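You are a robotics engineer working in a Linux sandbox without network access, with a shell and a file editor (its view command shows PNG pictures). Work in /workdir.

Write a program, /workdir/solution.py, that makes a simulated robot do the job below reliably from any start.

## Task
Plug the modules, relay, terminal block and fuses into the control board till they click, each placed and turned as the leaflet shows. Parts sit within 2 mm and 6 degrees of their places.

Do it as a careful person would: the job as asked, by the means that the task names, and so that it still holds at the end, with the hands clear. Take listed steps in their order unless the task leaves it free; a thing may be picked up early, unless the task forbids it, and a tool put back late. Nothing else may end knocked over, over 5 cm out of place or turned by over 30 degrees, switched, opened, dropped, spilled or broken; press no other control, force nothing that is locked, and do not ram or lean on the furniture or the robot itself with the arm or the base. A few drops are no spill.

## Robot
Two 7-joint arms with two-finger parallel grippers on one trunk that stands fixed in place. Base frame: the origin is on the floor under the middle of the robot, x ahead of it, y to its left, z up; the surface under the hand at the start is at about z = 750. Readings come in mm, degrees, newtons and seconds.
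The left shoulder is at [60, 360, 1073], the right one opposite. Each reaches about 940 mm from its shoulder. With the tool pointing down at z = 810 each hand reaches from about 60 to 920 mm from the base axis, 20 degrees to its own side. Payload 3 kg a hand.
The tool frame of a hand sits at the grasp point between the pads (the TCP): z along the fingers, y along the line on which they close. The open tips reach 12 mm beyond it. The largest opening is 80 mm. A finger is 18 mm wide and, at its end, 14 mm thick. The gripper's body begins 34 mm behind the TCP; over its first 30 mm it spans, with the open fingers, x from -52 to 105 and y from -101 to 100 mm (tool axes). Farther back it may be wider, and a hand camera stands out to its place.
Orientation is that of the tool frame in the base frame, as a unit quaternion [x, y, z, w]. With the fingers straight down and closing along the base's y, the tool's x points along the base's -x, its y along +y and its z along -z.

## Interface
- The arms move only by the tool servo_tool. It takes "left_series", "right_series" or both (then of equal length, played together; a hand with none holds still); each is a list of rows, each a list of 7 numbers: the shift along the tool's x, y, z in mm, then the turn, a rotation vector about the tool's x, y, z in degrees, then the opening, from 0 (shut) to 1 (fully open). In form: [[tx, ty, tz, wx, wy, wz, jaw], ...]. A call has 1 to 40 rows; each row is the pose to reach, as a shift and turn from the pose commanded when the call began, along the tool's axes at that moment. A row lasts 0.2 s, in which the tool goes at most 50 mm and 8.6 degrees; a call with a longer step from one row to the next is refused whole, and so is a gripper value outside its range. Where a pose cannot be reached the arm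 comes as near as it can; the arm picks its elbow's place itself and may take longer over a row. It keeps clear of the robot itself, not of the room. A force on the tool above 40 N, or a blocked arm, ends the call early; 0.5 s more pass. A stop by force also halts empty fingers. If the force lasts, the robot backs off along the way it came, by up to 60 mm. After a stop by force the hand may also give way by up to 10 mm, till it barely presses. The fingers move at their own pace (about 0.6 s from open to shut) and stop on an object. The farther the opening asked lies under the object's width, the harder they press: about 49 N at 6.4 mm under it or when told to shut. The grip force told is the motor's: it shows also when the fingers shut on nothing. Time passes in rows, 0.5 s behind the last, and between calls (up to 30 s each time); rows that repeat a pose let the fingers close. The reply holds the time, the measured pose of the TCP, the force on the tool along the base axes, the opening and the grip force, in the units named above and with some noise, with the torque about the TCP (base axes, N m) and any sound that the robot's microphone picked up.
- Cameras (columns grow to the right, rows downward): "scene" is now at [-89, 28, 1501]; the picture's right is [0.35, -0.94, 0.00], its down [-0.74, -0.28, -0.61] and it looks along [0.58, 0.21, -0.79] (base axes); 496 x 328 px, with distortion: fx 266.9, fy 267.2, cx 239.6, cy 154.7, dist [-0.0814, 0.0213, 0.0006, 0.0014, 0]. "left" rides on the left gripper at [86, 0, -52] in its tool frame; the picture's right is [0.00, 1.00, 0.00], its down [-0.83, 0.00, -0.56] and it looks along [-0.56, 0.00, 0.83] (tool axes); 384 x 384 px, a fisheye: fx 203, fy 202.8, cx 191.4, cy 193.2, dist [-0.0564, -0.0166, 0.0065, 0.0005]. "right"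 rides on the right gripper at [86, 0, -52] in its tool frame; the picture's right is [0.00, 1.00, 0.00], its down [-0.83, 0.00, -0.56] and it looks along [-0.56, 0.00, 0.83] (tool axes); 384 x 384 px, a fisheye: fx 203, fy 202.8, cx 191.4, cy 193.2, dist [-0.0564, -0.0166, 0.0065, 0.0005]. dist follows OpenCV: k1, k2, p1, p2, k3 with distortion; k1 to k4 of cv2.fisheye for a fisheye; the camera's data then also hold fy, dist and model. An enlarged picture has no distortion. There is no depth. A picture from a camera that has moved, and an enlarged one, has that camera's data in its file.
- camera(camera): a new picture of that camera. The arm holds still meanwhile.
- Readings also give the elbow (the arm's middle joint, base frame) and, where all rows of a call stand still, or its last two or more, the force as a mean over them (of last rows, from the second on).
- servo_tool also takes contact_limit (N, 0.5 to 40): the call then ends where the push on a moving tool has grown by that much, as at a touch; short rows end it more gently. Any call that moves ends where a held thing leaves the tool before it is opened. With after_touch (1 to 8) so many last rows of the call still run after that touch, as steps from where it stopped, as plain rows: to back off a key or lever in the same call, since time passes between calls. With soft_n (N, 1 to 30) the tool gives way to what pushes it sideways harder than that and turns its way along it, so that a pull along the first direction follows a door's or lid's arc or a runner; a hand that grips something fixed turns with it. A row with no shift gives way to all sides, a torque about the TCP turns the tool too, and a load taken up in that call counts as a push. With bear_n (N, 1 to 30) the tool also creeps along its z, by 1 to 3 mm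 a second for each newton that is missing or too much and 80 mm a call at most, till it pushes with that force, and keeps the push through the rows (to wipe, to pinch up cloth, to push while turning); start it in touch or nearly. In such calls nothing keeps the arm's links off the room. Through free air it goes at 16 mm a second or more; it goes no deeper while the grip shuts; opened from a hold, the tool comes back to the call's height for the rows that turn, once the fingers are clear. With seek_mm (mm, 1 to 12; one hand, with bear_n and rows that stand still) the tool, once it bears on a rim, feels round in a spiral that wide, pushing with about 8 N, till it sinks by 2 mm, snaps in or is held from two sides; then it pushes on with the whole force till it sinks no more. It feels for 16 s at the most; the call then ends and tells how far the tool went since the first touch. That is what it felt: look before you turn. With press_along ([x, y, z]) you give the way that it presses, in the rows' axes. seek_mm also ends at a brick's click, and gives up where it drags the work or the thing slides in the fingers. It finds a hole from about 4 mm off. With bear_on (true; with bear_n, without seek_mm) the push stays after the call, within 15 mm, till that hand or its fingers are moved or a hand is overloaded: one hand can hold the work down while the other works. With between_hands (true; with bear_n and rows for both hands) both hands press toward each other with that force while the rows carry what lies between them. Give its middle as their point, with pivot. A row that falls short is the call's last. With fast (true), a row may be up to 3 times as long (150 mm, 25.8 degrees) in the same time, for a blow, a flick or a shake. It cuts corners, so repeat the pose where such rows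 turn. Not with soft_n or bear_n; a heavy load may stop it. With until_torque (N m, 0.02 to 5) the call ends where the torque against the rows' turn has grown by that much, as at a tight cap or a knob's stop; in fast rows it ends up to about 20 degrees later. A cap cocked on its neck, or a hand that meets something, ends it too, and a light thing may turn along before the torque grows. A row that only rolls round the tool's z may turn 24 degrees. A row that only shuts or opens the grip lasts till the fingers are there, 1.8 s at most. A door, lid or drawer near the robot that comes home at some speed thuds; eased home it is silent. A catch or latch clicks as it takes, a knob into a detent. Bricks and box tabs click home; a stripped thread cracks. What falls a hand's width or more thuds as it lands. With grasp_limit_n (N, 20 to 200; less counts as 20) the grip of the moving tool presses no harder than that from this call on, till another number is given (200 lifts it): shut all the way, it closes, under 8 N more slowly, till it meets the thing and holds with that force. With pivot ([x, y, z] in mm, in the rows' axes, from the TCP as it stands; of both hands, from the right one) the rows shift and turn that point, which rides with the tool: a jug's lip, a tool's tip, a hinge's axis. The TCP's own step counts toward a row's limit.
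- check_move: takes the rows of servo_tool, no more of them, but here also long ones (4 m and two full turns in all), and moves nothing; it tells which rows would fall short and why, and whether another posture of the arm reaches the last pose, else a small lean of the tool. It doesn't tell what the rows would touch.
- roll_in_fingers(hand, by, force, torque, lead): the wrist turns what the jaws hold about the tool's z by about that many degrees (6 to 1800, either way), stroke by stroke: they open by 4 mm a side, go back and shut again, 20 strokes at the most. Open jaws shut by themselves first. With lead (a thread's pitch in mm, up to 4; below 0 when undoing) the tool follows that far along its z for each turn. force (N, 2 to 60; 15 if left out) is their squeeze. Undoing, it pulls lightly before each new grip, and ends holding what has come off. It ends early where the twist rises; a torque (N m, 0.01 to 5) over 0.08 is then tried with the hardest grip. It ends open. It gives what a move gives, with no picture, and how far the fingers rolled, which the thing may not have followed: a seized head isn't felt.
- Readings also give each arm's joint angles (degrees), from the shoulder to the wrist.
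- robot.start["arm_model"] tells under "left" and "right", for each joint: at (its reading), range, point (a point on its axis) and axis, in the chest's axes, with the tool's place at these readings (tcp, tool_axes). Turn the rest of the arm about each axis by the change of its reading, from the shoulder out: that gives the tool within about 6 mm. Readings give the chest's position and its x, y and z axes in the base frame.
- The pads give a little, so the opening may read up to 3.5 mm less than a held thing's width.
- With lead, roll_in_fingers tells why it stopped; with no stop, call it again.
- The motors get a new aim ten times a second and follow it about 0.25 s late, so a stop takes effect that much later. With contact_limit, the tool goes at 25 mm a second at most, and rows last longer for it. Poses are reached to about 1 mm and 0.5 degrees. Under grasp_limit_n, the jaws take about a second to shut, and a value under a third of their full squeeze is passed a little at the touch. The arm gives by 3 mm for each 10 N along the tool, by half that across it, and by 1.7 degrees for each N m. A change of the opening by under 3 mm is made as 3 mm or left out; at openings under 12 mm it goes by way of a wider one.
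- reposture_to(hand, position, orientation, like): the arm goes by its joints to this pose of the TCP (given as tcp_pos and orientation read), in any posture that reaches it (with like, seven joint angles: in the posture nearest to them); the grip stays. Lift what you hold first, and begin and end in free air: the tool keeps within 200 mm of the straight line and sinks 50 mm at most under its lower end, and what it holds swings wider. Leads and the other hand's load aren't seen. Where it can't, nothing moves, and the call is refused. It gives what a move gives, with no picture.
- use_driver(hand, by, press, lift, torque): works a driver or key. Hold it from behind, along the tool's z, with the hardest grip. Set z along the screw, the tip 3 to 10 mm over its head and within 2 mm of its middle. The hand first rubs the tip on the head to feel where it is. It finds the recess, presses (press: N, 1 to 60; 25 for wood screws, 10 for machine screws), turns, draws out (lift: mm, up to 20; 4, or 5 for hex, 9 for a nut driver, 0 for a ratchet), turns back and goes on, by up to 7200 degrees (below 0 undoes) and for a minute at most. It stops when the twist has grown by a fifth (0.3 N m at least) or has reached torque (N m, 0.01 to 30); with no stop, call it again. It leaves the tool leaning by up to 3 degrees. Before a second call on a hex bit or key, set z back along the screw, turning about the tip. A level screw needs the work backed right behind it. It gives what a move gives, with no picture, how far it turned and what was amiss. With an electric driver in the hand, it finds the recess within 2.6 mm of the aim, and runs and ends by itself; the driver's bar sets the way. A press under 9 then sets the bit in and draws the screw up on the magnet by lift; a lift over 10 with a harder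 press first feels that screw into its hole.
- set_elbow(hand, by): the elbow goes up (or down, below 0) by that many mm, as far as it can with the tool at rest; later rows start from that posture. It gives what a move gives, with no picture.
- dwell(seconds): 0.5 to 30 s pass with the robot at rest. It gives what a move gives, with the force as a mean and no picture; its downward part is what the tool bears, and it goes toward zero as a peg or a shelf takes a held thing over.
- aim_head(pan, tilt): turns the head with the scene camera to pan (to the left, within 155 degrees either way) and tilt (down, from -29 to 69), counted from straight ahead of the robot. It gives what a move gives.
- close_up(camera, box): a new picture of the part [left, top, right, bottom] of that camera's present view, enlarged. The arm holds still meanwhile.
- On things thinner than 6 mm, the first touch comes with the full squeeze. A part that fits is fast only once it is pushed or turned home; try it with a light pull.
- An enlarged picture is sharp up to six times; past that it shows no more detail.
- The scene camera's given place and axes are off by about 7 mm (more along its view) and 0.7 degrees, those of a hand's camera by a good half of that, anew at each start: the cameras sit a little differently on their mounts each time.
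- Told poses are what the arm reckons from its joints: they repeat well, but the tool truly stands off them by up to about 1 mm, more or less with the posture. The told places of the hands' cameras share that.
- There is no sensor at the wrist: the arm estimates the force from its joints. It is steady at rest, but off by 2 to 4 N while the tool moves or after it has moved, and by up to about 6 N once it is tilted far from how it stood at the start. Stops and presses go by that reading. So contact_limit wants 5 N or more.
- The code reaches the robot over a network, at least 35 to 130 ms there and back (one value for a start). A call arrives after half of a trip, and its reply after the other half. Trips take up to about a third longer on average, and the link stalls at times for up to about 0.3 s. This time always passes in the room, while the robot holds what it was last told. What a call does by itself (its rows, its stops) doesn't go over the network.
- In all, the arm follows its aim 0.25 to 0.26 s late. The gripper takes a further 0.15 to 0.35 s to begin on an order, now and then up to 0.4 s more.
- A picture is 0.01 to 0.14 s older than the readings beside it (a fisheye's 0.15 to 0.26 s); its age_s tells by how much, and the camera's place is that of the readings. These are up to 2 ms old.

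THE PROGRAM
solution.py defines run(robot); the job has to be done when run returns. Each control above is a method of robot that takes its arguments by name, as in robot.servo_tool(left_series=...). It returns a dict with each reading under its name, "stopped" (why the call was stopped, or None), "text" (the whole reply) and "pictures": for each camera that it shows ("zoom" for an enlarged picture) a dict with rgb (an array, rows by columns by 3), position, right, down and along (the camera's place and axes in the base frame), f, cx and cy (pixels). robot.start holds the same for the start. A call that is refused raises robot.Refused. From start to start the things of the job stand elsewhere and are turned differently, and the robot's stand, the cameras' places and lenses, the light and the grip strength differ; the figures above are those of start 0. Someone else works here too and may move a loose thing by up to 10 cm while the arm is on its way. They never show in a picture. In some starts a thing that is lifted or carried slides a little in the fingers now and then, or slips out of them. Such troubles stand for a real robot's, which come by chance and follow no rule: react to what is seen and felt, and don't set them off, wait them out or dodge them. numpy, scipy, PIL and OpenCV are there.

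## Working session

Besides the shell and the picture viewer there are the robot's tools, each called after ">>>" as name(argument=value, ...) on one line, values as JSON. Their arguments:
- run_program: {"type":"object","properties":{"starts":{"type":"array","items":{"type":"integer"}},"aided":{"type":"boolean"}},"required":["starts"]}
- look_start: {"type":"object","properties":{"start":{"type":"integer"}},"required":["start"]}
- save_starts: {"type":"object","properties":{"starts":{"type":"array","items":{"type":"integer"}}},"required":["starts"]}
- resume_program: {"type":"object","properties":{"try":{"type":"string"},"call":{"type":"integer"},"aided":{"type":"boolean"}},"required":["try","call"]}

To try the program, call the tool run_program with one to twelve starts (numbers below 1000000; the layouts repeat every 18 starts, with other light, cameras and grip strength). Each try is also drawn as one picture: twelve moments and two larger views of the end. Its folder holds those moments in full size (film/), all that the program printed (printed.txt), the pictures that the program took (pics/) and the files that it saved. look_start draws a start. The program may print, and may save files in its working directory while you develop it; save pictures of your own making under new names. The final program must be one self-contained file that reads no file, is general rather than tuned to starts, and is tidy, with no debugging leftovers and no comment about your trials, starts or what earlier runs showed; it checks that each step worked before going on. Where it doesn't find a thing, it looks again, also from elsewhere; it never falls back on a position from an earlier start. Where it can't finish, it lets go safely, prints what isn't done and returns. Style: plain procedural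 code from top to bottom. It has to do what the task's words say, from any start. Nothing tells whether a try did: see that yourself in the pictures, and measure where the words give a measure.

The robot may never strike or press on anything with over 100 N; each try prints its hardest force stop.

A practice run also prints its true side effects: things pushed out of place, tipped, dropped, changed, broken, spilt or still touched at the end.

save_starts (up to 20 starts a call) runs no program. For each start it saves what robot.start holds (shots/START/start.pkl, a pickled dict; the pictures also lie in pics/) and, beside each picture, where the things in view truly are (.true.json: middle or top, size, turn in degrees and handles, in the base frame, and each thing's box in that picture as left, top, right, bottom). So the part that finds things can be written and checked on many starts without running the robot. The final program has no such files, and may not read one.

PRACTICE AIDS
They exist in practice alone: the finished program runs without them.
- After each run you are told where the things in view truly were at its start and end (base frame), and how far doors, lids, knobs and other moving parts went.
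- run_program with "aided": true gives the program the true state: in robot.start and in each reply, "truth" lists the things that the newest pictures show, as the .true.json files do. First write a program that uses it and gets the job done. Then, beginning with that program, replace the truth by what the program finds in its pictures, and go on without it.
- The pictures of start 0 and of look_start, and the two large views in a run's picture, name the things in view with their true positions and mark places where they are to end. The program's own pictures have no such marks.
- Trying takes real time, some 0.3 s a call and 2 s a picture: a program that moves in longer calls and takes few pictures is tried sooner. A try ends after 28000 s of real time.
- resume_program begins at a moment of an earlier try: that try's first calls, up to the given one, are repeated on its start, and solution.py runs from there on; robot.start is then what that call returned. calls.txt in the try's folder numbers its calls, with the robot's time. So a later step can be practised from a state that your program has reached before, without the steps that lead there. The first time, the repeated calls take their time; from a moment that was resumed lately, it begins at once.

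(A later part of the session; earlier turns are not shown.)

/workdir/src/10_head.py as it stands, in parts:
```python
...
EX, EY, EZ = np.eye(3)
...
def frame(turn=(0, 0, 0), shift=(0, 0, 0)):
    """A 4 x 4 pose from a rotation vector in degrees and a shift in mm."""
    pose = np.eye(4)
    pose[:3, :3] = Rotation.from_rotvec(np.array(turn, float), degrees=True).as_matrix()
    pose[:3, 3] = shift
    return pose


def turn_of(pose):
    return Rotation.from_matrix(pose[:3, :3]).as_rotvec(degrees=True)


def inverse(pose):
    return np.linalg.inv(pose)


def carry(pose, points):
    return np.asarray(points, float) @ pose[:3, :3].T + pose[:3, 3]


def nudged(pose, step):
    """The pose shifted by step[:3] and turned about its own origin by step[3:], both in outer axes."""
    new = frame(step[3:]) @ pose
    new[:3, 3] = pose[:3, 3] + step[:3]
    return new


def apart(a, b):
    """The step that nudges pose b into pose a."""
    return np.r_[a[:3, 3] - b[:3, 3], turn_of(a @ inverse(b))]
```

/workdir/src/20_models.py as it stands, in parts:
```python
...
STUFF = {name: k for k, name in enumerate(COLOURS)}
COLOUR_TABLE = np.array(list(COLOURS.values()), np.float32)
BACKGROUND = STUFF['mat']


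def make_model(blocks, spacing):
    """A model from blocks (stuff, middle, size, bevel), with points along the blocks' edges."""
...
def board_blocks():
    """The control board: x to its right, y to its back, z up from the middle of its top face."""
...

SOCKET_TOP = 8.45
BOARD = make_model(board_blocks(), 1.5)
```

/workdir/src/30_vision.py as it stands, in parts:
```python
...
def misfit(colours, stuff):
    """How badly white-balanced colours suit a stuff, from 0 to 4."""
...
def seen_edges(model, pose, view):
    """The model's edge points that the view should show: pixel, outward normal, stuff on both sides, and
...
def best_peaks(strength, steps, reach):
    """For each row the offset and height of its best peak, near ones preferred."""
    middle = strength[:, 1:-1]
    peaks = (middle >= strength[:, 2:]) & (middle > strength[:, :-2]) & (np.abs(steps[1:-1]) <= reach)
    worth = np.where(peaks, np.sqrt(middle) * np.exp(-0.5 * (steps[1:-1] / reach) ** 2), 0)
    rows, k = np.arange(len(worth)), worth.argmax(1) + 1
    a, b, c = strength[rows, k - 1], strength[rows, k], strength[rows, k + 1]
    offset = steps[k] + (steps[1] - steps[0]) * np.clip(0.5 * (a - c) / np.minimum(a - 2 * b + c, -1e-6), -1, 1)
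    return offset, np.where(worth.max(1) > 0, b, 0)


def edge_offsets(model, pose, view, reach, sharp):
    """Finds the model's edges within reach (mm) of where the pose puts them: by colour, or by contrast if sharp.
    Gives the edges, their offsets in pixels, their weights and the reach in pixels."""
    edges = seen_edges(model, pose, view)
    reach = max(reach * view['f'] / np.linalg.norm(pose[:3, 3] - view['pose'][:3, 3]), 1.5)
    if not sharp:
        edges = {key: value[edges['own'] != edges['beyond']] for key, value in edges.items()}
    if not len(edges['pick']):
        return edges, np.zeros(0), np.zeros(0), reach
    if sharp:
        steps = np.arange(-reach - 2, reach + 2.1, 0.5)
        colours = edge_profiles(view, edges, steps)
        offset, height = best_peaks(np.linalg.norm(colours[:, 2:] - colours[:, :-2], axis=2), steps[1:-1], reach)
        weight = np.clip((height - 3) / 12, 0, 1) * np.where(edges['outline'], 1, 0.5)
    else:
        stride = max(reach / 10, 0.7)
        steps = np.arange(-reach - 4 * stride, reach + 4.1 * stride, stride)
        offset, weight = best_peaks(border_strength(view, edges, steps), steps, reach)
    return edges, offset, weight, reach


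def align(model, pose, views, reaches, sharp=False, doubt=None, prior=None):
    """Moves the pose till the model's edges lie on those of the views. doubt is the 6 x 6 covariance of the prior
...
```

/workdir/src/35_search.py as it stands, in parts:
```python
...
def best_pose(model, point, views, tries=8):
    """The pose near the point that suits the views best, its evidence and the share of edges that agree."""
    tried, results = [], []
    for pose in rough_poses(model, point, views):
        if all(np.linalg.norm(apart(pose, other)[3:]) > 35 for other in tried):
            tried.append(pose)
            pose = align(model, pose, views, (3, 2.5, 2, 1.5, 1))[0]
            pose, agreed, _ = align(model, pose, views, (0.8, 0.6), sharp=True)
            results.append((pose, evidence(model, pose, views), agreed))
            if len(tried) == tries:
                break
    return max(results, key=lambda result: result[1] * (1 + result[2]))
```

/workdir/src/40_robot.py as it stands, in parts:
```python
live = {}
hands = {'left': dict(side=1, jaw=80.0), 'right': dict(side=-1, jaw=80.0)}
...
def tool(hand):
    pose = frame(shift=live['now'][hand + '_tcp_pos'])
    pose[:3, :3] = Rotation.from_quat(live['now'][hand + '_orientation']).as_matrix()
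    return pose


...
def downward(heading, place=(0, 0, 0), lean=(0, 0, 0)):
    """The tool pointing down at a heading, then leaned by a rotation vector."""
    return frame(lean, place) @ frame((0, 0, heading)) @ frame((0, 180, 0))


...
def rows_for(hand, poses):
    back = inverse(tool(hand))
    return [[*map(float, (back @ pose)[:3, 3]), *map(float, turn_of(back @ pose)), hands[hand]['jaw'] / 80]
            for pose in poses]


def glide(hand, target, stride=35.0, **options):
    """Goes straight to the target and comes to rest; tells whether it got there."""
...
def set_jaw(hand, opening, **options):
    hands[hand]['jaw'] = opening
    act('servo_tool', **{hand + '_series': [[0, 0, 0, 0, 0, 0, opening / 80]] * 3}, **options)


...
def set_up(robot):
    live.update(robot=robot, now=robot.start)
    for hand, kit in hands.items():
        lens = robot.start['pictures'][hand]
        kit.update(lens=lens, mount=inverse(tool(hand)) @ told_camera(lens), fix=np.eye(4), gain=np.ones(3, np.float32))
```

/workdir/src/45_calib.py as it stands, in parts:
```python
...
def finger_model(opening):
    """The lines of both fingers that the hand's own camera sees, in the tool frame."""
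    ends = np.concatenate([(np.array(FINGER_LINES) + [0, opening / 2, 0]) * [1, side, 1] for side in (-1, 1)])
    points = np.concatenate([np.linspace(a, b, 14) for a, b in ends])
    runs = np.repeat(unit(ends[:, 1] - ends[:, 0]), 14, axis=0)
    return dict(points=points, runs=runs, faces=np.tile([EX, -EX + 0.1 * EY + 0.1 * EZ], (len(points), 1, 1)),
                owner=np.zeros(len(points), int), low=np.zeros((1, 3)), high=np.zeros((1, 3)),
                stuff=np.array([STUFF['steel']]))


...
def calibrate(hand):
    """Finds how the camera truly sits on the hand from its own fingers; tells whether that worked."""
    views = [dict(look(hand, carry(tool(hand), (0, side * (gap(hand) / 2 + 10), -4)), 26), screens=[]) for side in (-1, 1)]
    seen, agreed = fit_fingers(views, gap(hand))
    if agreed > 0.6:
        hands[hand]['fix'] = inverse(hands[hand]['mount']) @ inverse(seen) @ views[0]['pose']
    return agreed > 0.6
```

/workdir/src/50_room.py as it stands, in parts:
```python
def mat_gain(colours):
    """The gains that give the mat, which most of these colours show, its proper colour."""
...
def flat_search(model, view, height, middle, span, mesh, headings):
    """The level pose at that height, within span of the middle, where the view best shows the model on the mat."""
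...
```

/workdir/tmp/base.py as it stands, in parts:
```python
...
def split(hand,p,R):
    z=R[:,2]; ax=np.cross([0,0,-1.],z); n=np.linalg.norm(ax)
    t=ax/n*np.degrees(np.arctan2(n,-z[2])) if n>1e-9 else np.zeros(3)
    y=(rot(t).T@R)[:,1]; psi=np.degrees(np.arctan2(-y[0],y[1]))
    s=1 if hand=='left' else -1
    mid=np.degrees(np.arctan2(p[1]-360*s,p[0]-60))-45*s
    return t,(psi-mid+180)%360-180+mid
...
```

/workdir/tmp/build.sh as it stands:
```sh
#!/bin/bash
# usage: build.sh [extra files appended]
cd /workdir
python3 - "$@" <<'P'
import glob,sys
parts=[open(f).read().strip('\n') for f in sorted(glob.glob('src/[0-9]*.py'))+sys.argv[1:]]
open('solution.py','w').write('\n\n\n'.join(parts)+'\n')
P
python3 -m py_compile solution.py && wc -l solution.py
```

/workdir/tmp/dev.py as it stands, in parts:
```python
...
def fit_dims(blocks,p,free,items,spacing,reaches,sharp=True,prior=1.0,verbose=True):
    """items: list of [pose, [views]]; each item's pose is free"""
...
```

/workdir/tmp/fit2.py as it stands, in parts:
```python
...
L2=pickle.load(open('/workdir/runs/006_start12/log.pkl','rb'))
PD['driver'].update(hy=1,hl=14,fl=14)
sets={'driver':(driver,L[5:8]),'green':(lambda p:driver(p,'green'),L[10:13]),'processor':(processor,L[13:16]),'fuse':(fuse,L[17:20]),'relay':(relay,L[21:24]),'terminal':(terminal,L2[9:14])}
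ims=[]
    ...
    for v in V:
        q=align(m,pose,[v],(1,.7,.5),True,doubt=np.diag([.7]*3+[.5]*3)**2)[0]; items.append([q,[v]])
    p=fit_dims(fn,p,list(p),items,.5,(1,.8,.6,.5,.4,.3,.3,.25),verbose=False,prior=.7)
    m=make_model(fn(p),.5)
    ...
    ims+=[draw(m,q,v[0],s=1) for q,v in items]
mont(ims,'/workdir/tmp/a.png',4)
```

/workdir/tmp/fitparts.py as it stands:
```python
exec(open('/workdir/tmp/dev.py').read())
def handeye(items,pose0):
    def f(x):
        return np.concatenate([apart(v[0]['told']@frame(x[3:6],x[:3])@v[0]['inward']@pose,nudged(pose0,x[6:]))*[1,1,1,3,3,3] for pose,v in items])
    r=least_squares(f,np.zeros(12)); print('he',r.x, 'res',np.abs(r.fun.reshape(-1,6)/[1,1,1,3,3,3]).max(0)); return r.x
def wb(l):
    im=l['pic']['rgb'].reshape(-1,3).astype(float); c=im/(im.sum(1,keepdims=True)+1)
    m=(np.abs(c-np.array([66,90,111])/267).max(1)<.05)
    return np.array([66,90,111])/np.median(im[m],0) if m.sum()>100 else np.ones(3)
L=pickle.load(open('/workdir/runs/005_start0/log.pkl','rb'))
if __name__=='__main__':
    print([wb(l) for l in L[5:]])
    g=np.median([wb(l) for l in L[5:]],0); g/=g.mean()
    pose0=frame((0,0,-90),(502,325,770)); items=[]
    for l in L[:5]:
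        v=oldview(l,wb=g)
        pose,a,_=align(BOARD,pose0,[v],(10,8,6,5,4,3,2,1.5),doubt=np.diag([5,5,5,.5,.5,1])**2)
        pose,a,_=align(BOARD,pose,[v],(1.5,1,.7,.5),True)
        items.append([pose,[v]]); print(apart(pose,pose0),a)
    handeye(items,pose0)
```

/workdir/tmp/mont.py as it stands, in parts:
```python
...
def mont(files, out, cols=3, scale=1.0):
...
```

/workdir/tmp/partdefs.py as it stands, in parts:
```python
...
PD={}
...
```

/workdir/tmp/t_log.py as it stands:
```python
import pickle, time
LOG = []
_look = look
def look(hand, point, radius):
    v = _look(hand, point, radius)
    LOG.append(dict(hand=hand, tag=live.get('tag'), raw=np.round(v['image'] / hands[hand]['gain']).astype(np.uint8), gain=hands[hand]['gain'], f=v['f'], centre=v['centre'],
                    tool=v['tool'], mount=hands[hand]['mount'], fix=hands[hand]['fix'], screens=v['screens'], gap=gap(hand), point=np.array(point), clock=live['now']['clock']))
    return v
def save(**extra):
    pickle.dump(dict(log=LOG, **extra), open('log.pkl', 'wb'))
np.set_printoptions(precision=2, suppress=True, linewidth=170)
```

View /workdir/tmp/a.png

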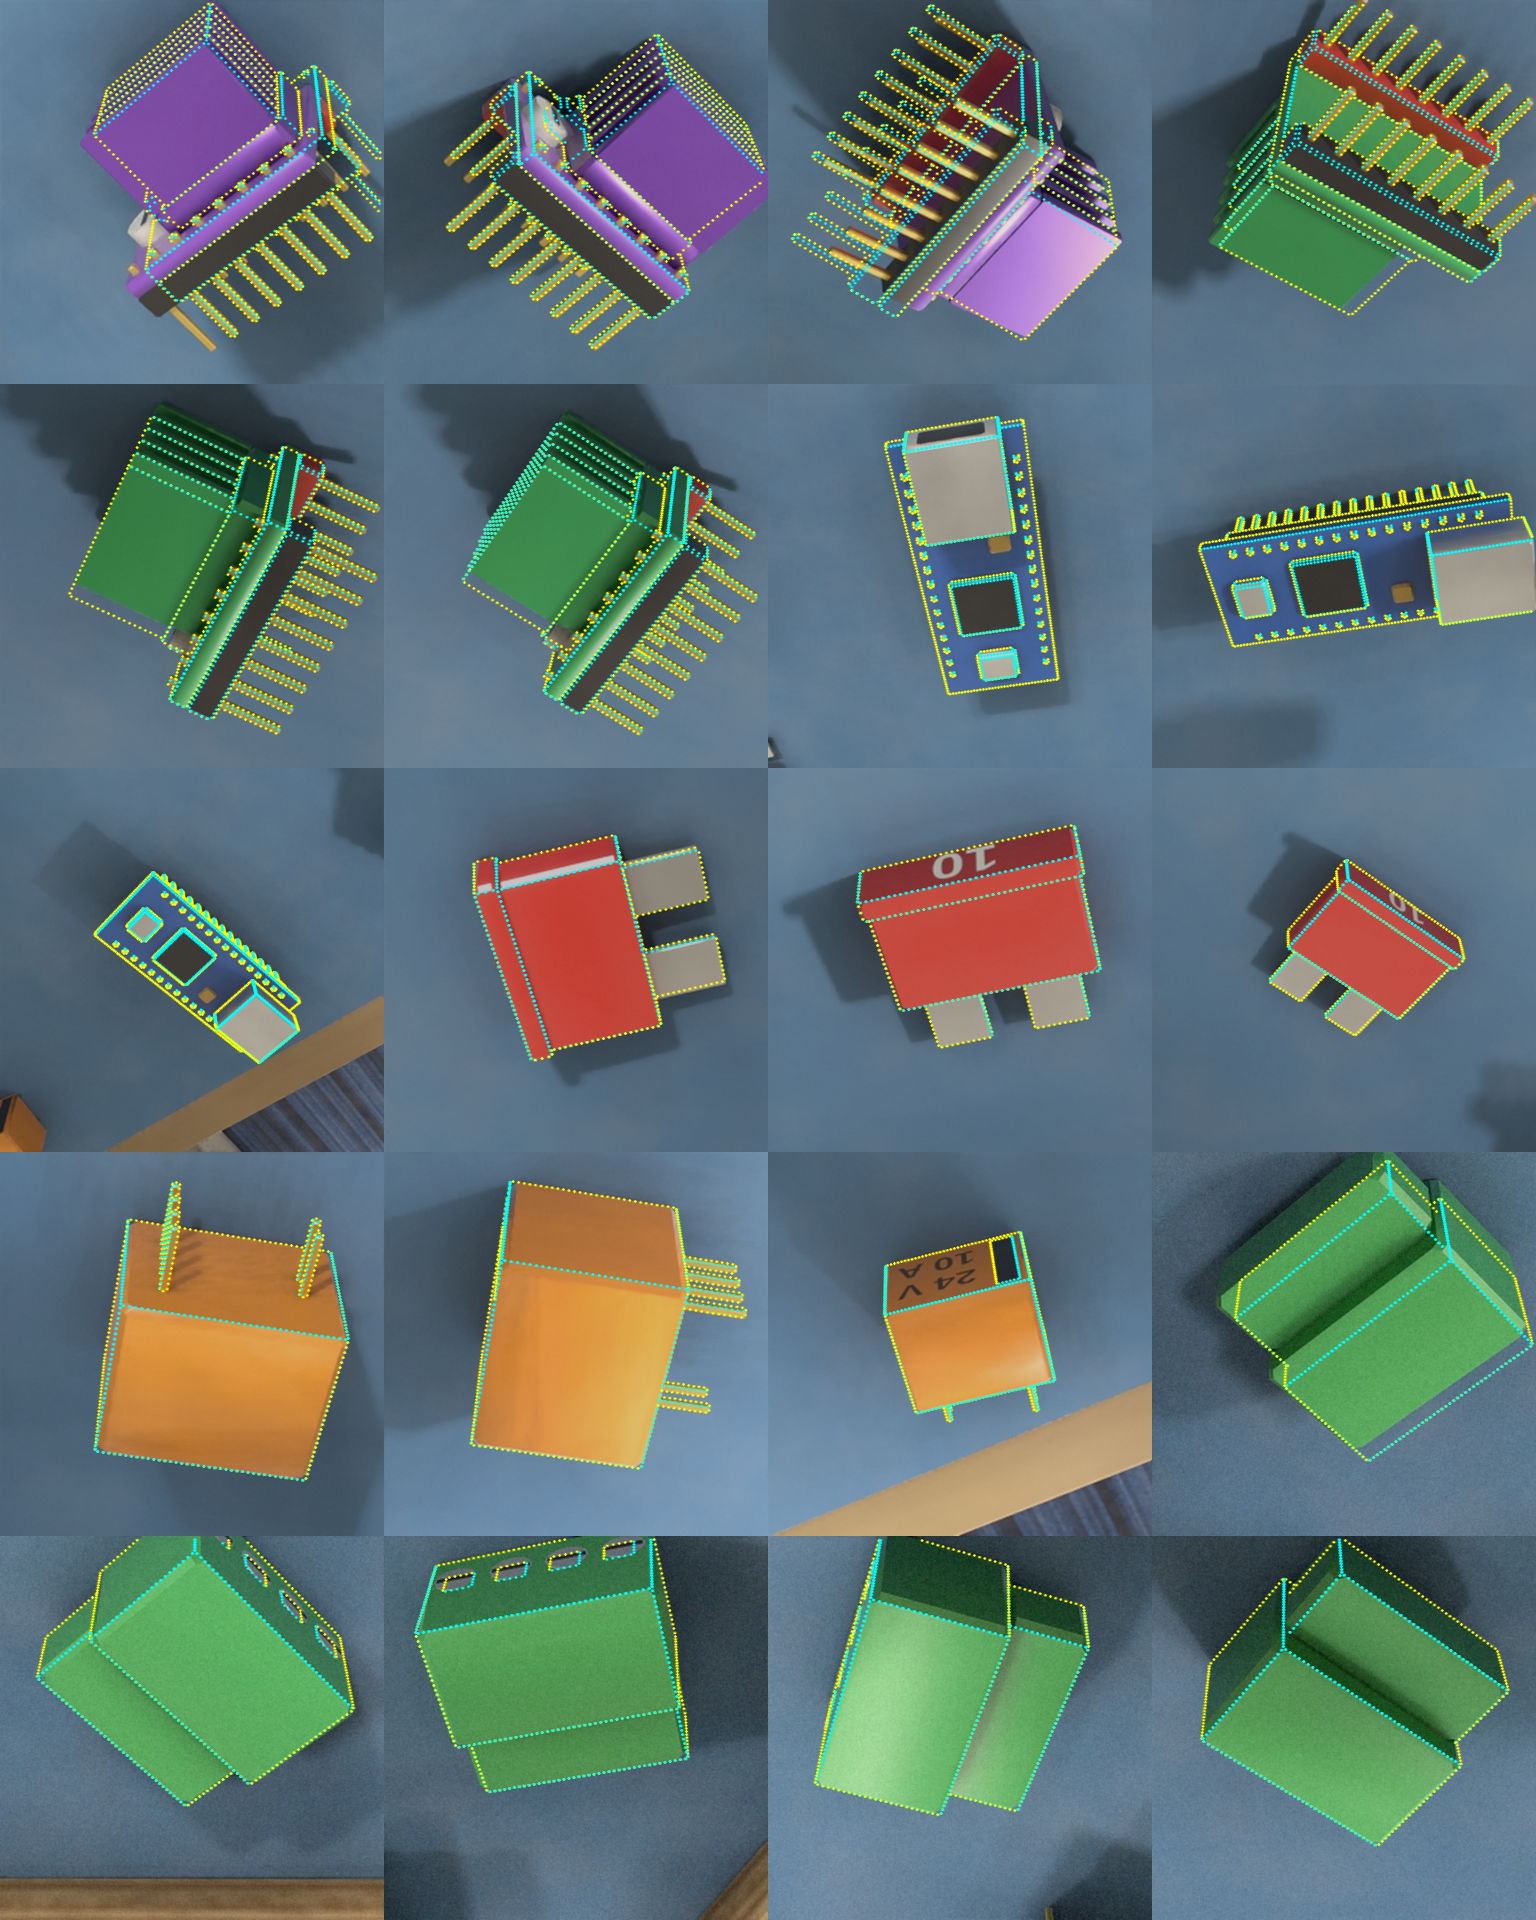

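```bash
cd /workdir && python3 - <<'E'
s=open('src/30_vision.py').read()
s=s.replace("""    edges = seen_edges(model, pose, view)
    reach = max(reach * view['f'] / np.linalg.norm(pose[:3, 3] - view['pose'][:3, 3]), 1.5)
    if not sharp:
        edges = {key: value[edges['own'] != edges['beyond']] for key, value in edges.items()}
""","""    edges = seen_edges(model, pose, view)
    usable = ((edges['own'] != edges['beyond']) | sharp) & ((edges['own'] != STUFF['gold']) | (reach < PITCH / 3))
    edges = {key: value[usable] for key, value in edges.items()}
    reach = max(reach * view['f'] / np.linalg.norm(pose[:3, 3] - view['pose'][:3, 3]), 1.5)
""")
open('src/30_vision.py','w').write(s)
s=open('src/20_models.py').read()
s=s.replace("BACKGROUND = STUFF['mat']\n","BACKGROUND = STUFF['mat']\nPITCH = 2.54\n")
open('src/20_models.py','w').write(s)
s=open('src/35_search.py').read()
s=s.replace("pose = align(model, pose, views, (3, 2.5, 2, 1.5, 1))[0]","pose = align(model, pose, views, (3, 2.5, 2, 1.5, 1.2, 1))[0]")
open('src/35_search.py','w').write(s)
s=open('tmp/fit2.py').read()
s=s.replace("PD['driver'].update(hy=1,hl=14,fl=14)","""PD['driver'].update(hy=1.5,hl=13.5,fl=13.5,hw=11,fw=11,hb=2.8,ty=-7.3,bb=.3,th=2.3)
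PD['processor'].update(cl=10,cw=10,ch=1.2,kx=16.6,kl=5,kw=6,ul=14,uw=12,uh=6.3)
PD['relay'].update(sx=-6.8,w=15.3,h=15.4); PD['terminal'].update(w=13.4,sy=-1.9); PD['fuse'].update(kt=.65)""")
s=s.replace("p=fit_dims(fn,p,list(p),items,.5,(1,.8,.6,.5,.4,.3,.3,.25),verbose=False,prior=.7)","p=fit_dims(fn,p,[k for k in p if k not in('b','bb','gb','ub','cb','ft','pw','kt')],items,.5,(.7,.5,.4,.3,.3,.25,.2),verbose=False,prior=.5)")
s=s.replace("q=align(m,pose,[v],(1,.7,.5),True,doubt=np.diag([.7]*3+[.5]*3)**2)[0]","q=align(m,pose,[v],(2,1.5,1,.8),doubt=np.diag([.7]*3+[.5]*3)**2)[0]; q=align(m,q,[v],(.7,.5),True,doubt=np.diag([.7]*3+[.5]*3)**2)[0]")
s=s.replace("mont(ims,'/workdir/tmp/a.png',4)","mont(ims[:6],'/workdir/tmp/a.png',3,1.3)")
open('tmp/fit2.py','w').write(s)
E
python3 tmp/fit2.py driver green processor fuse relay terminal
```

```text
driver [442.88 463.11 759.29] [ 0.98  0.   -0.18] 225 0.6
{'pl': -5.89, 'ph': 4.96, 'pw': 0.64, 'sw': 2.81, 'sl': 20.32, 'sh': 2.57, 'bw': 15.43, 'bl': 20.62, 'bt': 1.67, 'bb': 0.3, 'hy': 1.63, 'hl': 13.59, 'hw': 11.08, 'hb': 2.82, 'ht': 16.15, 'ft': 0.9, 'ty': -7.4, 'tw': 3.09, 'th': 2.08, 'tx': 0.17, 'fw': 11.09, 'fl': 13.23}
[[ 1.37 -0.43 -1.23 -0.56  0.38  0.39]
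 [ 0.38  0.06 -1.45 -0.52  0.63  0.47]
 [-0.28 -0.53 -1.46 -0.55  0.58  0.45]]
green [384.2  375.84 759.06] [ 0.98 -0.01 -0.18] 277 0.62
{'pl': -5.94, 'ph': 4.89, 'pw': 0.64, 'sw': 2.85, 'sl': 20.26, 'sh': 2.54, 'bw': 15.56, 'bl': 19.91, 'bt': 1.65, 'bb': 0.3, 'hy': 1.59, 'hl': 13.39, 'hw': 11.02, 'hb': 2.64, 'ht': 16.05, 'ft': 0.9, 'ty': -7.27, 'tw': 2.98, 'th': 2.22, 'tx': -0.01, 'fw': 11.03, 'fl': 13.4}
[[-0.24  0.14 -0.15  0.22 -0.83 -0.62]
 [-0.91  0.46 -0.69  0.15 -0.3  -0.44]
 [-0.67 -0.17 -0.85  0.32 -0.52 -0.35]]
processor [347.06 195.48 759.94] [0.01 0.   1.  ] 473 0.73
{'pl': -5.74, 'ph': 5.02, 'pw': 0.64, 'sw': 2.57, 'sl': 37.96, 'sh': 2.63, 'bx': -0.05, 'bl': 44.83, 'bw': 18.34, 'bt': 1.66, 'ux': -16.97, 'ul': 14.33, 'uw': 12.18, 'uh': 6.24, 'ub': 0.6, 'cx': 5.0, 'cl': 9.93, 'cw': 9.93, 'ch': 1.18, 'kx': 16.51, 'kl': 5.12, 'kw': 6.07, 'kh': 1.93}
[[ 1.59  0.31 -0.82 -0.5   0.63  0.18]
 [ 0.16  0.46 -0.7  -0.22  0.9   0.3 ]
 [-0.52 -0.19 -0.51 -0.66  1.28  0.43]]
fuse [399.78 147.35 754.38] [-0.01  1.    0.05] 391 0.78
{'bl': 18.27, 'bt': 4.61, 'bh': 10.61, 'bb': 0.5, 'cl': 18.98, 'ct': 5.5, 'top': 12.62, 'cb': 0.4, 'kx': 4.6, 'kw': 5.15, 'kt': 0.65, 'kl': 6.54}
[[ 1.35  0.25 -2.15  1.12 -2.2   0.23]
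 [ 0.25  0.08 -0.55 -1.1  -1.04 -0.15]
 [-0.35  0.16 -0.61 -1.45  0.9   0.66]]
relay [333.   270.3  759.44] [0.05 1.   0.  ] 596 0.78
{'l': 19.0, 'w': 15.45, 'h': 15.37, 'b': 0.6, 'pl': -5.92, 'pw': 0.64, 'x1': -6.09, 'x2': 6.11, 'sx': -6.83, 'sl': 3.0, 'sw': 12.98}
[[ 0.02 -0.03  0.83 -0.08  0.43  1.51]
 [ 0.13  0.43 -0.41 -2.47  0.72  0.08]
 [-0.14 -0.11  0.07 -2.74  0.41 -0.17]]
[-0.7   5.57  0.54]
terminal [402.24 265.86 758.95] [-0.    1.   -0.02] 582 0.74
{'l': 21.1, 'w': 13.44, 'h': 12.34, 'b': 0.6, 'y': 0.06, 'gl': 20.06, 'gw': 7.92, 'gh': 7.65, 'gb': 0.6, 'sy': -1.49, 'sp': 4.9, 'sw': 2.75, 'wz': 5.0, 'ww': 3.0, 'wh': 3.0}
[[ 0.5  -2.38  1.71  0.43  0.39 -0.24]
 [-1.11 -0.6   1.91  1.04  1.08 -0.01]
 [-1.24  1.43  2.15  1.19  1.37 -0.13]
 [ 0.56  0.98  1.25  2.11 -1.67  0.4 ]
 [ 1.97 -0.68  1.99  2.24 -1.48 -1.39]]
```

View /workdir/tmp/a.png

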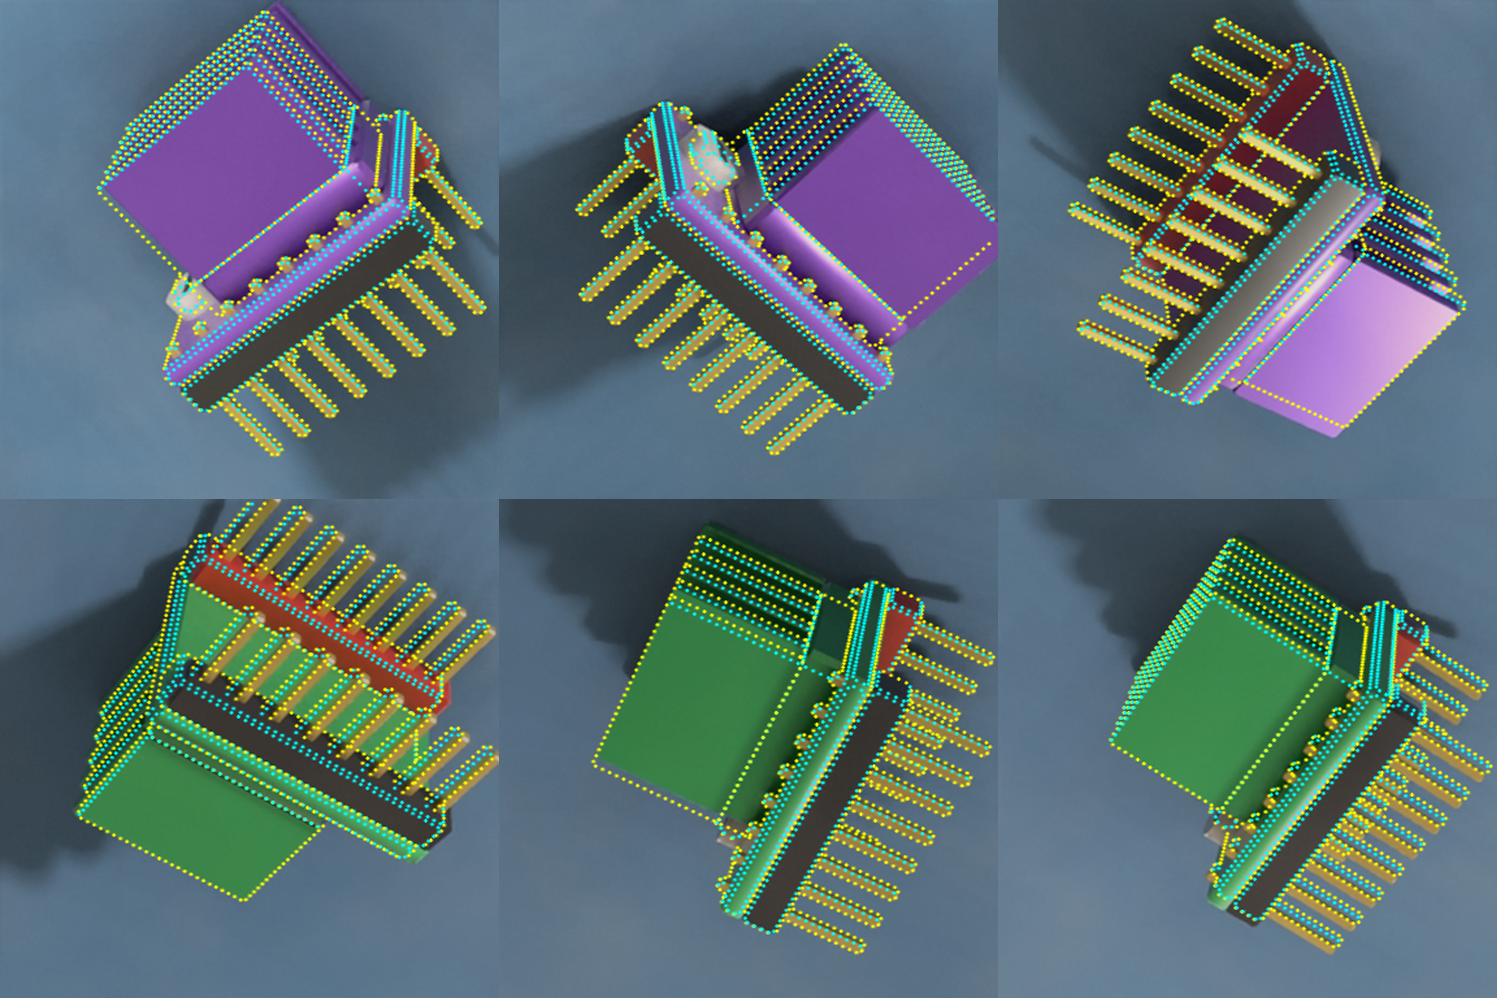

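```bash
cd /workdir && python3 - <<'E'
s=open('src/30_vision.py').read()
s=s.replace("""        offset, height = best_peaks(np.linalg.norm(colours[:, 2:] - colours[:, :-2], axis=2), steps[1:-1], reach)
""","""        contrast = np.linalg.norm(colours[:, 2:] - colours[:, :-2], axis=2)
        rise = cv2.filter2D(misfit(colours, edges['own'][:, None]), -1, np.array([[-1, -1, -1, 0, 1, 1, 1]]) / 3)
        contrast[(rise[:, 1:-1] < -0.4) & (edges['own'] != edges['beyond'])[:, None]] = 0
        offset, height = best_peaks(contrast, steps[1:-1], reach)
""")
s=s.replace("peaks = (middle >= strength[:, 2:]) & (middle > strength[:, :-2]) & (np.abs(steps[1:-1]) <= reach)",
"peaks = (middle >= strength[:, 2:]) & (middle > strength[:, :-2]) & (np.abs(steps[1:-1]) <= reach)\n    peaks &= (strength[:, 2:] > 0) & (strength[:, :-2] > 0)")
s=s.replace("np.where(edges['outline'], 1, 0.5)","np.where(edges['outline'], 1, 0.3)")
open('src/30_vision.py','w').write(s)
s=open('src/45_calib.py').read()
s=s.replace("np.tile([EX, -EX + 0.1 * EY + 0.1 * EZ], (len(points), 1, 1))","np.tile([EX, -EX + 0.1 * EY + 0.1 * EZ], (len(points), 1, 1))").replace("stuff=np.array([STUFF['steel']]))","stuff=np.array([BACKGROUND]))")
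open('src/45_calib.py','w').write(s)
s=open('tmp/fit2.py').read()
s=s.replace("hy=1.5,hl=13.5,fl=13.5,hw=11,fw=11,hb=2.8","hy=2.1,hl=14.2,fl=14.2,hw=11,fw=11,hb=2.7")
s=s.replace("ims[:6]","ims[:6] if len(sys.argv)>3 else ims")
open('tmp/fit2.py','w').write(s)
E
python3 tmp/fit2.py driver green processor fuse relay terminal
```

```text
driver [443.36 462.49 759.19] [ 0.98  0.01 -0.18] 425 0.86
{'pl': -5.9, 'ph': 4.95, 'pw': 0.64, 'sw': 2.74, 'sl': 20.33, 'sh': 2.55, 'bw': 15.34, 'bl': 20.63, 'bt': 1.69, 'bb': 0.3, 'hy': 2.02, 'hl': 14.41, 'hw': 11.03, 'hb': 2.8, 'ht': 16.15, 'ft': 0.9, 'ty': -7.41, 'tw': 3.09, 'th': 2.05, 'tx': 0.18, 'fw': 11.04, 'fl': 14.06}
[[ 0.89  0.19 -1.13 -0.61  0.27  0.46]
 [-0.12  0.7  -1.38 -0.6   0.51  0.49]
 [-0.76  0.07 -1.35 -0.46  0.27  0.63]]
green [383.57 376.29 759.05] [ 0.98 -0.01 -0.17] 486 0.88
{'pl': -5.97, 'ph': 4.89, 'pw': 0.64, 'sw': 2.85, 'sl': 20.31, 'sh': 2.57, 'bw': 15.53, 'bl': 20.53, 'bt': 1.62, 'bb': 0.3, 'hy': 2.28, 'hl': 14.19, 'hw': 10.84, 'hb': 2.79, 'ht': 16.09, 'ft': 0.9, 'ty': -7.47, 'tw': 3.17, 'th': 2.03, 'tx': 0.16, 'fw': 11.16, 'fl': 13.39}
[[-0.14  0.24 -0.48  0.33 -0.27  0.18]
 [-0.4   0.01 -0.9   0.21 -0.35  0.36]
 [-0.65 -0.27 -0.88  0.19 -0.24  0.17]]
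processor [347.09 195.47 759.98] [0.02 0.01 1.  ] 476 0.67
{'pl': -5.78, 'ph': 4.98, 'pw': 0.64, 'sw': 2.64, 'sl': 38.04, 'sh': 2.57, 'bx': -0.03, 'bl': 44.8, 'bw': 18.36, 'bt': 1.64, 'ux': -16.98, 'ul': 14.18, 'uw': 12.14, 'uh': 6.53, 'ub': 0.6, 'cx': 5.0, 'cl': 9.92, 'cw': 9.92, 'ch': 1.21, 'kx': 16.45, 'kl': 4.96, 'kw': 6.05, 'kh': 1.96}
[[ 1.57  0.31 -0.85 -0.58  0.5   0.2 ]
 [ 0.13  0.43 -0.63 -0.42  1.04  0.33]
 [-0.58 -0.17 -0.62 -0.83  0.93  0.4 ]]
fuse [399.79 147.36 754.37] [-0.01  1.    0.05] 392 0.78
{'bl': 18.26, 'bt': 4.61, 'bh': 10.6, 'bb': 0.5, 'cl': 18.98, 'ct': 5.51, 'top': 12.61, 'cb': 0.4, 'kx': 4.6, 'kw': 5.15, 'kt': 0.65, 'kl': 6.53}
[[ 1.25  0.25 -2.    1.09 -2.08  0.23]
 [ 0.24  0.06 -0.5  -0.93 -0.98 -0.09]
 [-0.3   0.11 -0.47 -1.27  0.81  0.68]]
relay [333.1  270.2  759.97] [ 0.03  1.   -0.01] 594 0.89
{'l': 18.9, 'w': 15.55, 'h': 15.35, 'b': 0.6, 'pl': -5.86, 'pw': 0.64, 'x1': -6.07, 'x2': 6.04, 'sx': -6.83, 'sl': 2.99, 'sw': 12.99}
[[ 0.34  0.21 -0.36 -1.42  0.12  0.43]
 [ 0.04  0.39 -0.8  -1.05  0.01  0.41]
 [-0.08 -0.1  -0.15 -1.61 -0.09  0.3 ]]
[-0.7   5.57  0.54]
terminal [402.48 265.31 755.39] [-0.03  1.   -0.01] 550 0.64
{'l': 20.89, 'w': 13.38, 'h': 12.74, 'b': 0.6, 'y': -0.05, 'gl': 19.95, 'gw': 7.92, 'gh': 7.69, 'gb': 0.6, 'sy': -1.91, 'sp': 5.05, 'sw': 2.95, 'wz': 5.0, 'ww': 3.0, 'wh': 3.0}
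[[-0.22  1.52 -2.46  1.28 -2.51  1.17]
 [-0.46 -0.36  1.3  -2.25  0.8  -0.38]
 [ 0.25 -0.45 -0.63  3.33  1.51  0.91]
 [-0.65 -0.5  -1.13  2.    0.78  1.15]
 [-0.1  -0.05 -0.69 -0.94 -1.31  1.92]]
```

View /workdir/tmp/a.png

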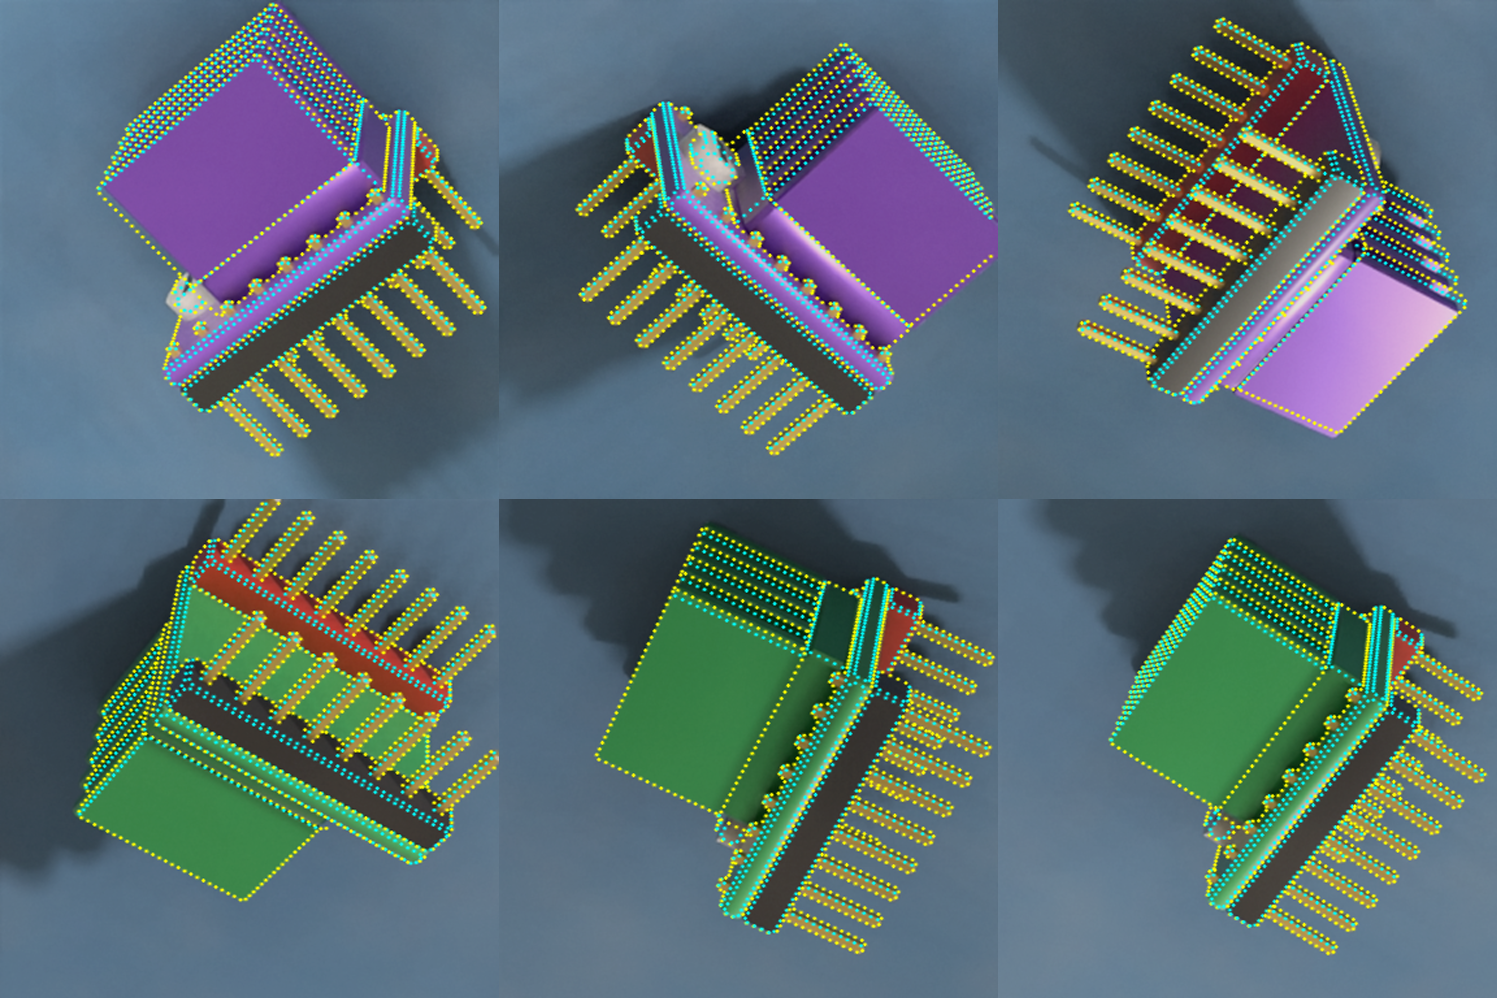

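```bash
cd /workdir && python3 - <<'E'
s=open('src/20_models.py').read()
i=s.index("SOCKET_TOP = 8.45")
s=s[:i]+'''def pin_row(x, count, top, along_x=False):
    places = [(x, y) for y in (np.arange(count) - (count - 1) / 2) * PITCH]
    return [('gold', (*place[::-1 if along_x else 1], (top - 6) / 2), (0.64, 0.64, top + 6), 0) for place in places]


# A part's frame has the board's axes when it is plugged in, and its origin where it then meets its socket.
def processor_blocks():
    return ([('navy', (0, 0, 3.35), (44.9, 18.2, 1.6), 0), ('steel', (-17, 0, 7.35), (14.1, 12.1, 6.4), 0.6),
             ('black', (5, 0, 4.75), (10, 10, 1.2), 0), ('steel', (16.5, 0, 5.15), (5, 6, 2), 0.4)]
            + [('black', (0, y, 1.27), (38.1, 2.54, 2.54), 0) for y in (-7.62, 7.62)]
            + pin_row(-7.62, 15, 4.95, True) + pin_row(7.62, 15, 4.95, True))


def driver_blocks(stuff):
    return ([(stuff, (0, 0, 3.35), (15.24, 20.32, 1.6), 0), (stuff, (0, 2.2, 5.5), (11, 14.1, 2.75), 0),
             ('red', (-6.35, 0, 1.27), (2.54, 20.32, 2.54), 0), ('black', (6.35, 0, 1.27), (2.54, 20.32, 2.54), 0),
             ('steel', (0, -7.4, 5.2), (3, 3, 2.1), 0.4)]
            + [(stuff, (x, 2.2, 11.5), (1, 14.1, 9.2), 0) for x in (-5, -2.5, 0, 2.5, 5)]
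            + pin_row(-6.35, 8, 4.95) + pin_row(6.35, 8, 4.95))


def relay_blocks():
    return ([('orange', (0, 0, 7.7), (19, 15.5, 15.4), 0.6), ('black', (-6.8, 0, 15.4), (3, 13, 0.1), 0)]
            + pin_row(-6.1, 4, 0) + pin_row(6.1, 2, 0))


def terminal_blocks():
    ways = np.arange(-3, 4, 2) * PITCH
    return ([('green', (0, 0, 6.25), (21, 13.3, 12.5), 0.6), ('green', (0, 0, -3.3), (20, 7.9, 8.6), 0.6)]
            + [('steel', (x, -1.9, 12.5), (2.9, 2.9, 0.2), 0) for x in ways]
            + [('black', (x, -6.65, 5), (3, 0.2, 3), 0) for x in ways])


def fuse_blocks(stuff):
    return ([(stuff, (0, 0, 5.8), (18.3, 4.5, 11.6), 0.5), (stuff, (0, 0, 11.55), (19.1, 5.4, 1.9), 0.4)]
            + [('steel', (x, 0, -3.25), (5.2, 0.65, 6.5), 0) for x in (-4.62, 4.62)])


SOCKET_TOP = 8.45
BOARD = make_model(board_blocks(), 1.5)
MODELS = {name: make_model(blocks, 0.7) for name, blocks in {
    'processor': processor_blocks(), 'purple driver': driver_blocks('purple'), 'green driver': driver_blocks('green'),
    'relay': relay_blocks(), 'terminal block': terminal_blocks(), 'red fuse': fuse_blocks('red'),
    'blue fuse': fuse_blocks('blue')}.items()}
# The leaflet's steps: each part with its socket on the board.
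STEPS = [('processor', -46, -21), ('purple driver', -57, 30), ('purple driver', -19, 30), ('purple driver', 19, 30),
         ('green driver', 57, 30), ('relay', 58, -6), ('terminal block', 58, -38), ('red fuse', 19, -6),
         ('blue fuse', 19, -36)]
'''
open('src/20_models.py','w').write(s)
E
cat > tmp/t_common.py <<'E'
NAMES={'processor':'processor module','purple driver':'purple driver module','green driver':'green driver module','relay':'orange relay','terminal block':'terminal block','red fuse':'red blade fuse','blue fuse':'blue blade fuse'}
TXT=[]
_act=act
def act(control, **kw):
    r=_act(control,**kw); TXT.append((live.get('tag'),control,{k:v for k,v in kw.items() if 'series' not in k},r['text'])); return r
def refit(model,pose,views,mm,deg,reaches=(3,2.5,2,1.5,1.2,1)):
    doubt=np.diag([mm]*3+[deg]*3)**2
    p=align(model,pose,views,reaches,doubt=doubt)[0]
    return align(model,p,views,(.8,.6,.4,.3),True,doubt=doubt,prior=pose)[:2]
def start_up(robot):
    set_up(robot)
    v = look('left', (550, 340, 752), 400)
    hands['left']['gain'] = mat_gain(v['image'].reshape(-1, 3)); v['image'] *= hands['left']['gain']
    board, cost = flat_search(BOARD, v, 770, (600, 340), 400, 4, range(0, 360, 5))
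    c = board[:3, 3]
    glide('right', downward(0, (380, c[1] - 480, 1030)))
    glide('left', downward(0, (max(c[0] - 60, 420), c[1], 900), (0, 25, 0)))
    live['tag']='finger'
    print('cal', calibrate('left'), apart(hands['left']['fix'], np.eye(4)))
    glide('left', downward(0, (c[0]+20, c[1], 900)))
    live['tag']='board'
    v=look('left',c,110)
    board=align(BOARD,board,[v],(8,6,5,4,3,2,1.5),doubt=np.diag([10,10,5,.5,.5,5])**2)[0]; board,a,_=align(BOARD,board,[v],(1.5,1,.7),True)
    print('board',board[:3,3],turn_of(board),a)
    return board
def locate(hand,name,P):
    V=[]
    live['tag']='locate '+name
    for dy in(-35,35):
        glide(hand,downward(0,(max(P[0]+30,360),P[1]+dy,860))); V.append(look(hand,P,30))
    pose,ev,a=best_pose(MODELS[name],np.array(P,float),V); print(name,pose[:3,3],pose[2,:3],round(ev),round(a,2))
    return pose
def force(hand): return np.array(live['now'][hand+'_wrist_force'])
def heard(): return ' | '.join(l for l in live['now']['text'].split('\n') if not any(k in l for k in('tcp_pos','orientation','joint','elbow','chest','head pan','right_','ft_torque')))
E
cat > tmp/t_proc.py <<'E'
def run(robot):
    board=start_up(robot)
    name='processor'; M=MODELS[name]
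    P=[t['centre'] for t in robot.start['truth'] if t['name']==NAMES[name]][0]
    pose=locate('left',name,P)
    grip=downward(0,(0,0,12.7))
    if (pose@grip)[1,0]<0: grip=downward(180,(0,0,12.7))
    print(robot.check_move(left_series=rows_for('left',[pose@grip, frame(shift=(700,0,0))@pose@grip]))['text'])
    hands['left']['jaw']=30
    glide('left',nudged(pose@grip,[0,0,25,0,0,0]))
    live['tag']='pre'
    v=look('left',carry(pose,M['middle']),30); new,a=refit(M,pose,[v],1,1); print('pre',apart(new,pose),a); pose=new
    glide('left',pose@grip,contact_limit=8); print(heard())
    set_jaw('left',0); print(heard())
    held=inverse(tool('left'))@pose
    glide('left',nudged(tool('left'),[0,0,60,0,0,0])); print(heard())
    live['tag']='held'
    v=look('left',carry(tool('left')@held,M['middle']),28); new,a=refit(M,v['tool']@held,[v],1,2); new=inverse(v['tool'])@new; print('held',apart(new,held),a); held=new
    seat=board@frame(shift=(-46,-21,SOCKET_TOP))
    glide('left',nudged(seat,[0,0,40,0,0,0])@inverse(held))
    glide('left',nudged(seat,[0,0,16,0,0,0])@inverse(held))
    live['tag']='over'
    v=look('left',seat[:3,3]+[0,0,8],42); new,a=refit(M,v['tool']@held,[v],1,2); new=inverse(v['tool'])@new; print('held',apart(new,held),a); held=new
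    v['screens'].append((v['tool']@held,M['low'],M['high']))
    new,a=refit(BOARD,board,[v],1,.3,(1.5,1)); print('board',apart(new,board),a); board=new
    seat=board@frame(shift=(-46,-21,SOCKET_TOP))
    glide('left',nudged(seat,[0,0,8,0,0,0])@inverse(held)); print(apart(tool('left')@held,seat))
    look('left',seat[:3,3]+[0,0,4],30)
    live['tag']='push'
    for z in (6,5,4,3,2,1,0,-1,-2,-3,-4,-5,-6):
        act('servo_tool',left_series=[[0,0,1,0,0,0,0]]*3); print(apart(tool('left')@held,seat),force('left'),live['now']['stopped'],[l for l in live['now']['text'].split('\n') if 'sound' in l or 'click' in l])
    look('left',seat[:3,3]+[0,0,4],30)
    set_jaw('left',28); print(heard())
    glide('left',nudged(tool('left'),[0,0,40,0,0,0]))
    v=look('left',seat[:3,3]+[0,0,4],42); new,a=refit(M,seat,[v],2,3); print('end',apart(new,seat),a)
    save(txt=TXT)
E
tmp/build.sh tmp/t_log.py tmp/t_common.py tmp/t_proc.py
```

```text
678 solution.py
```

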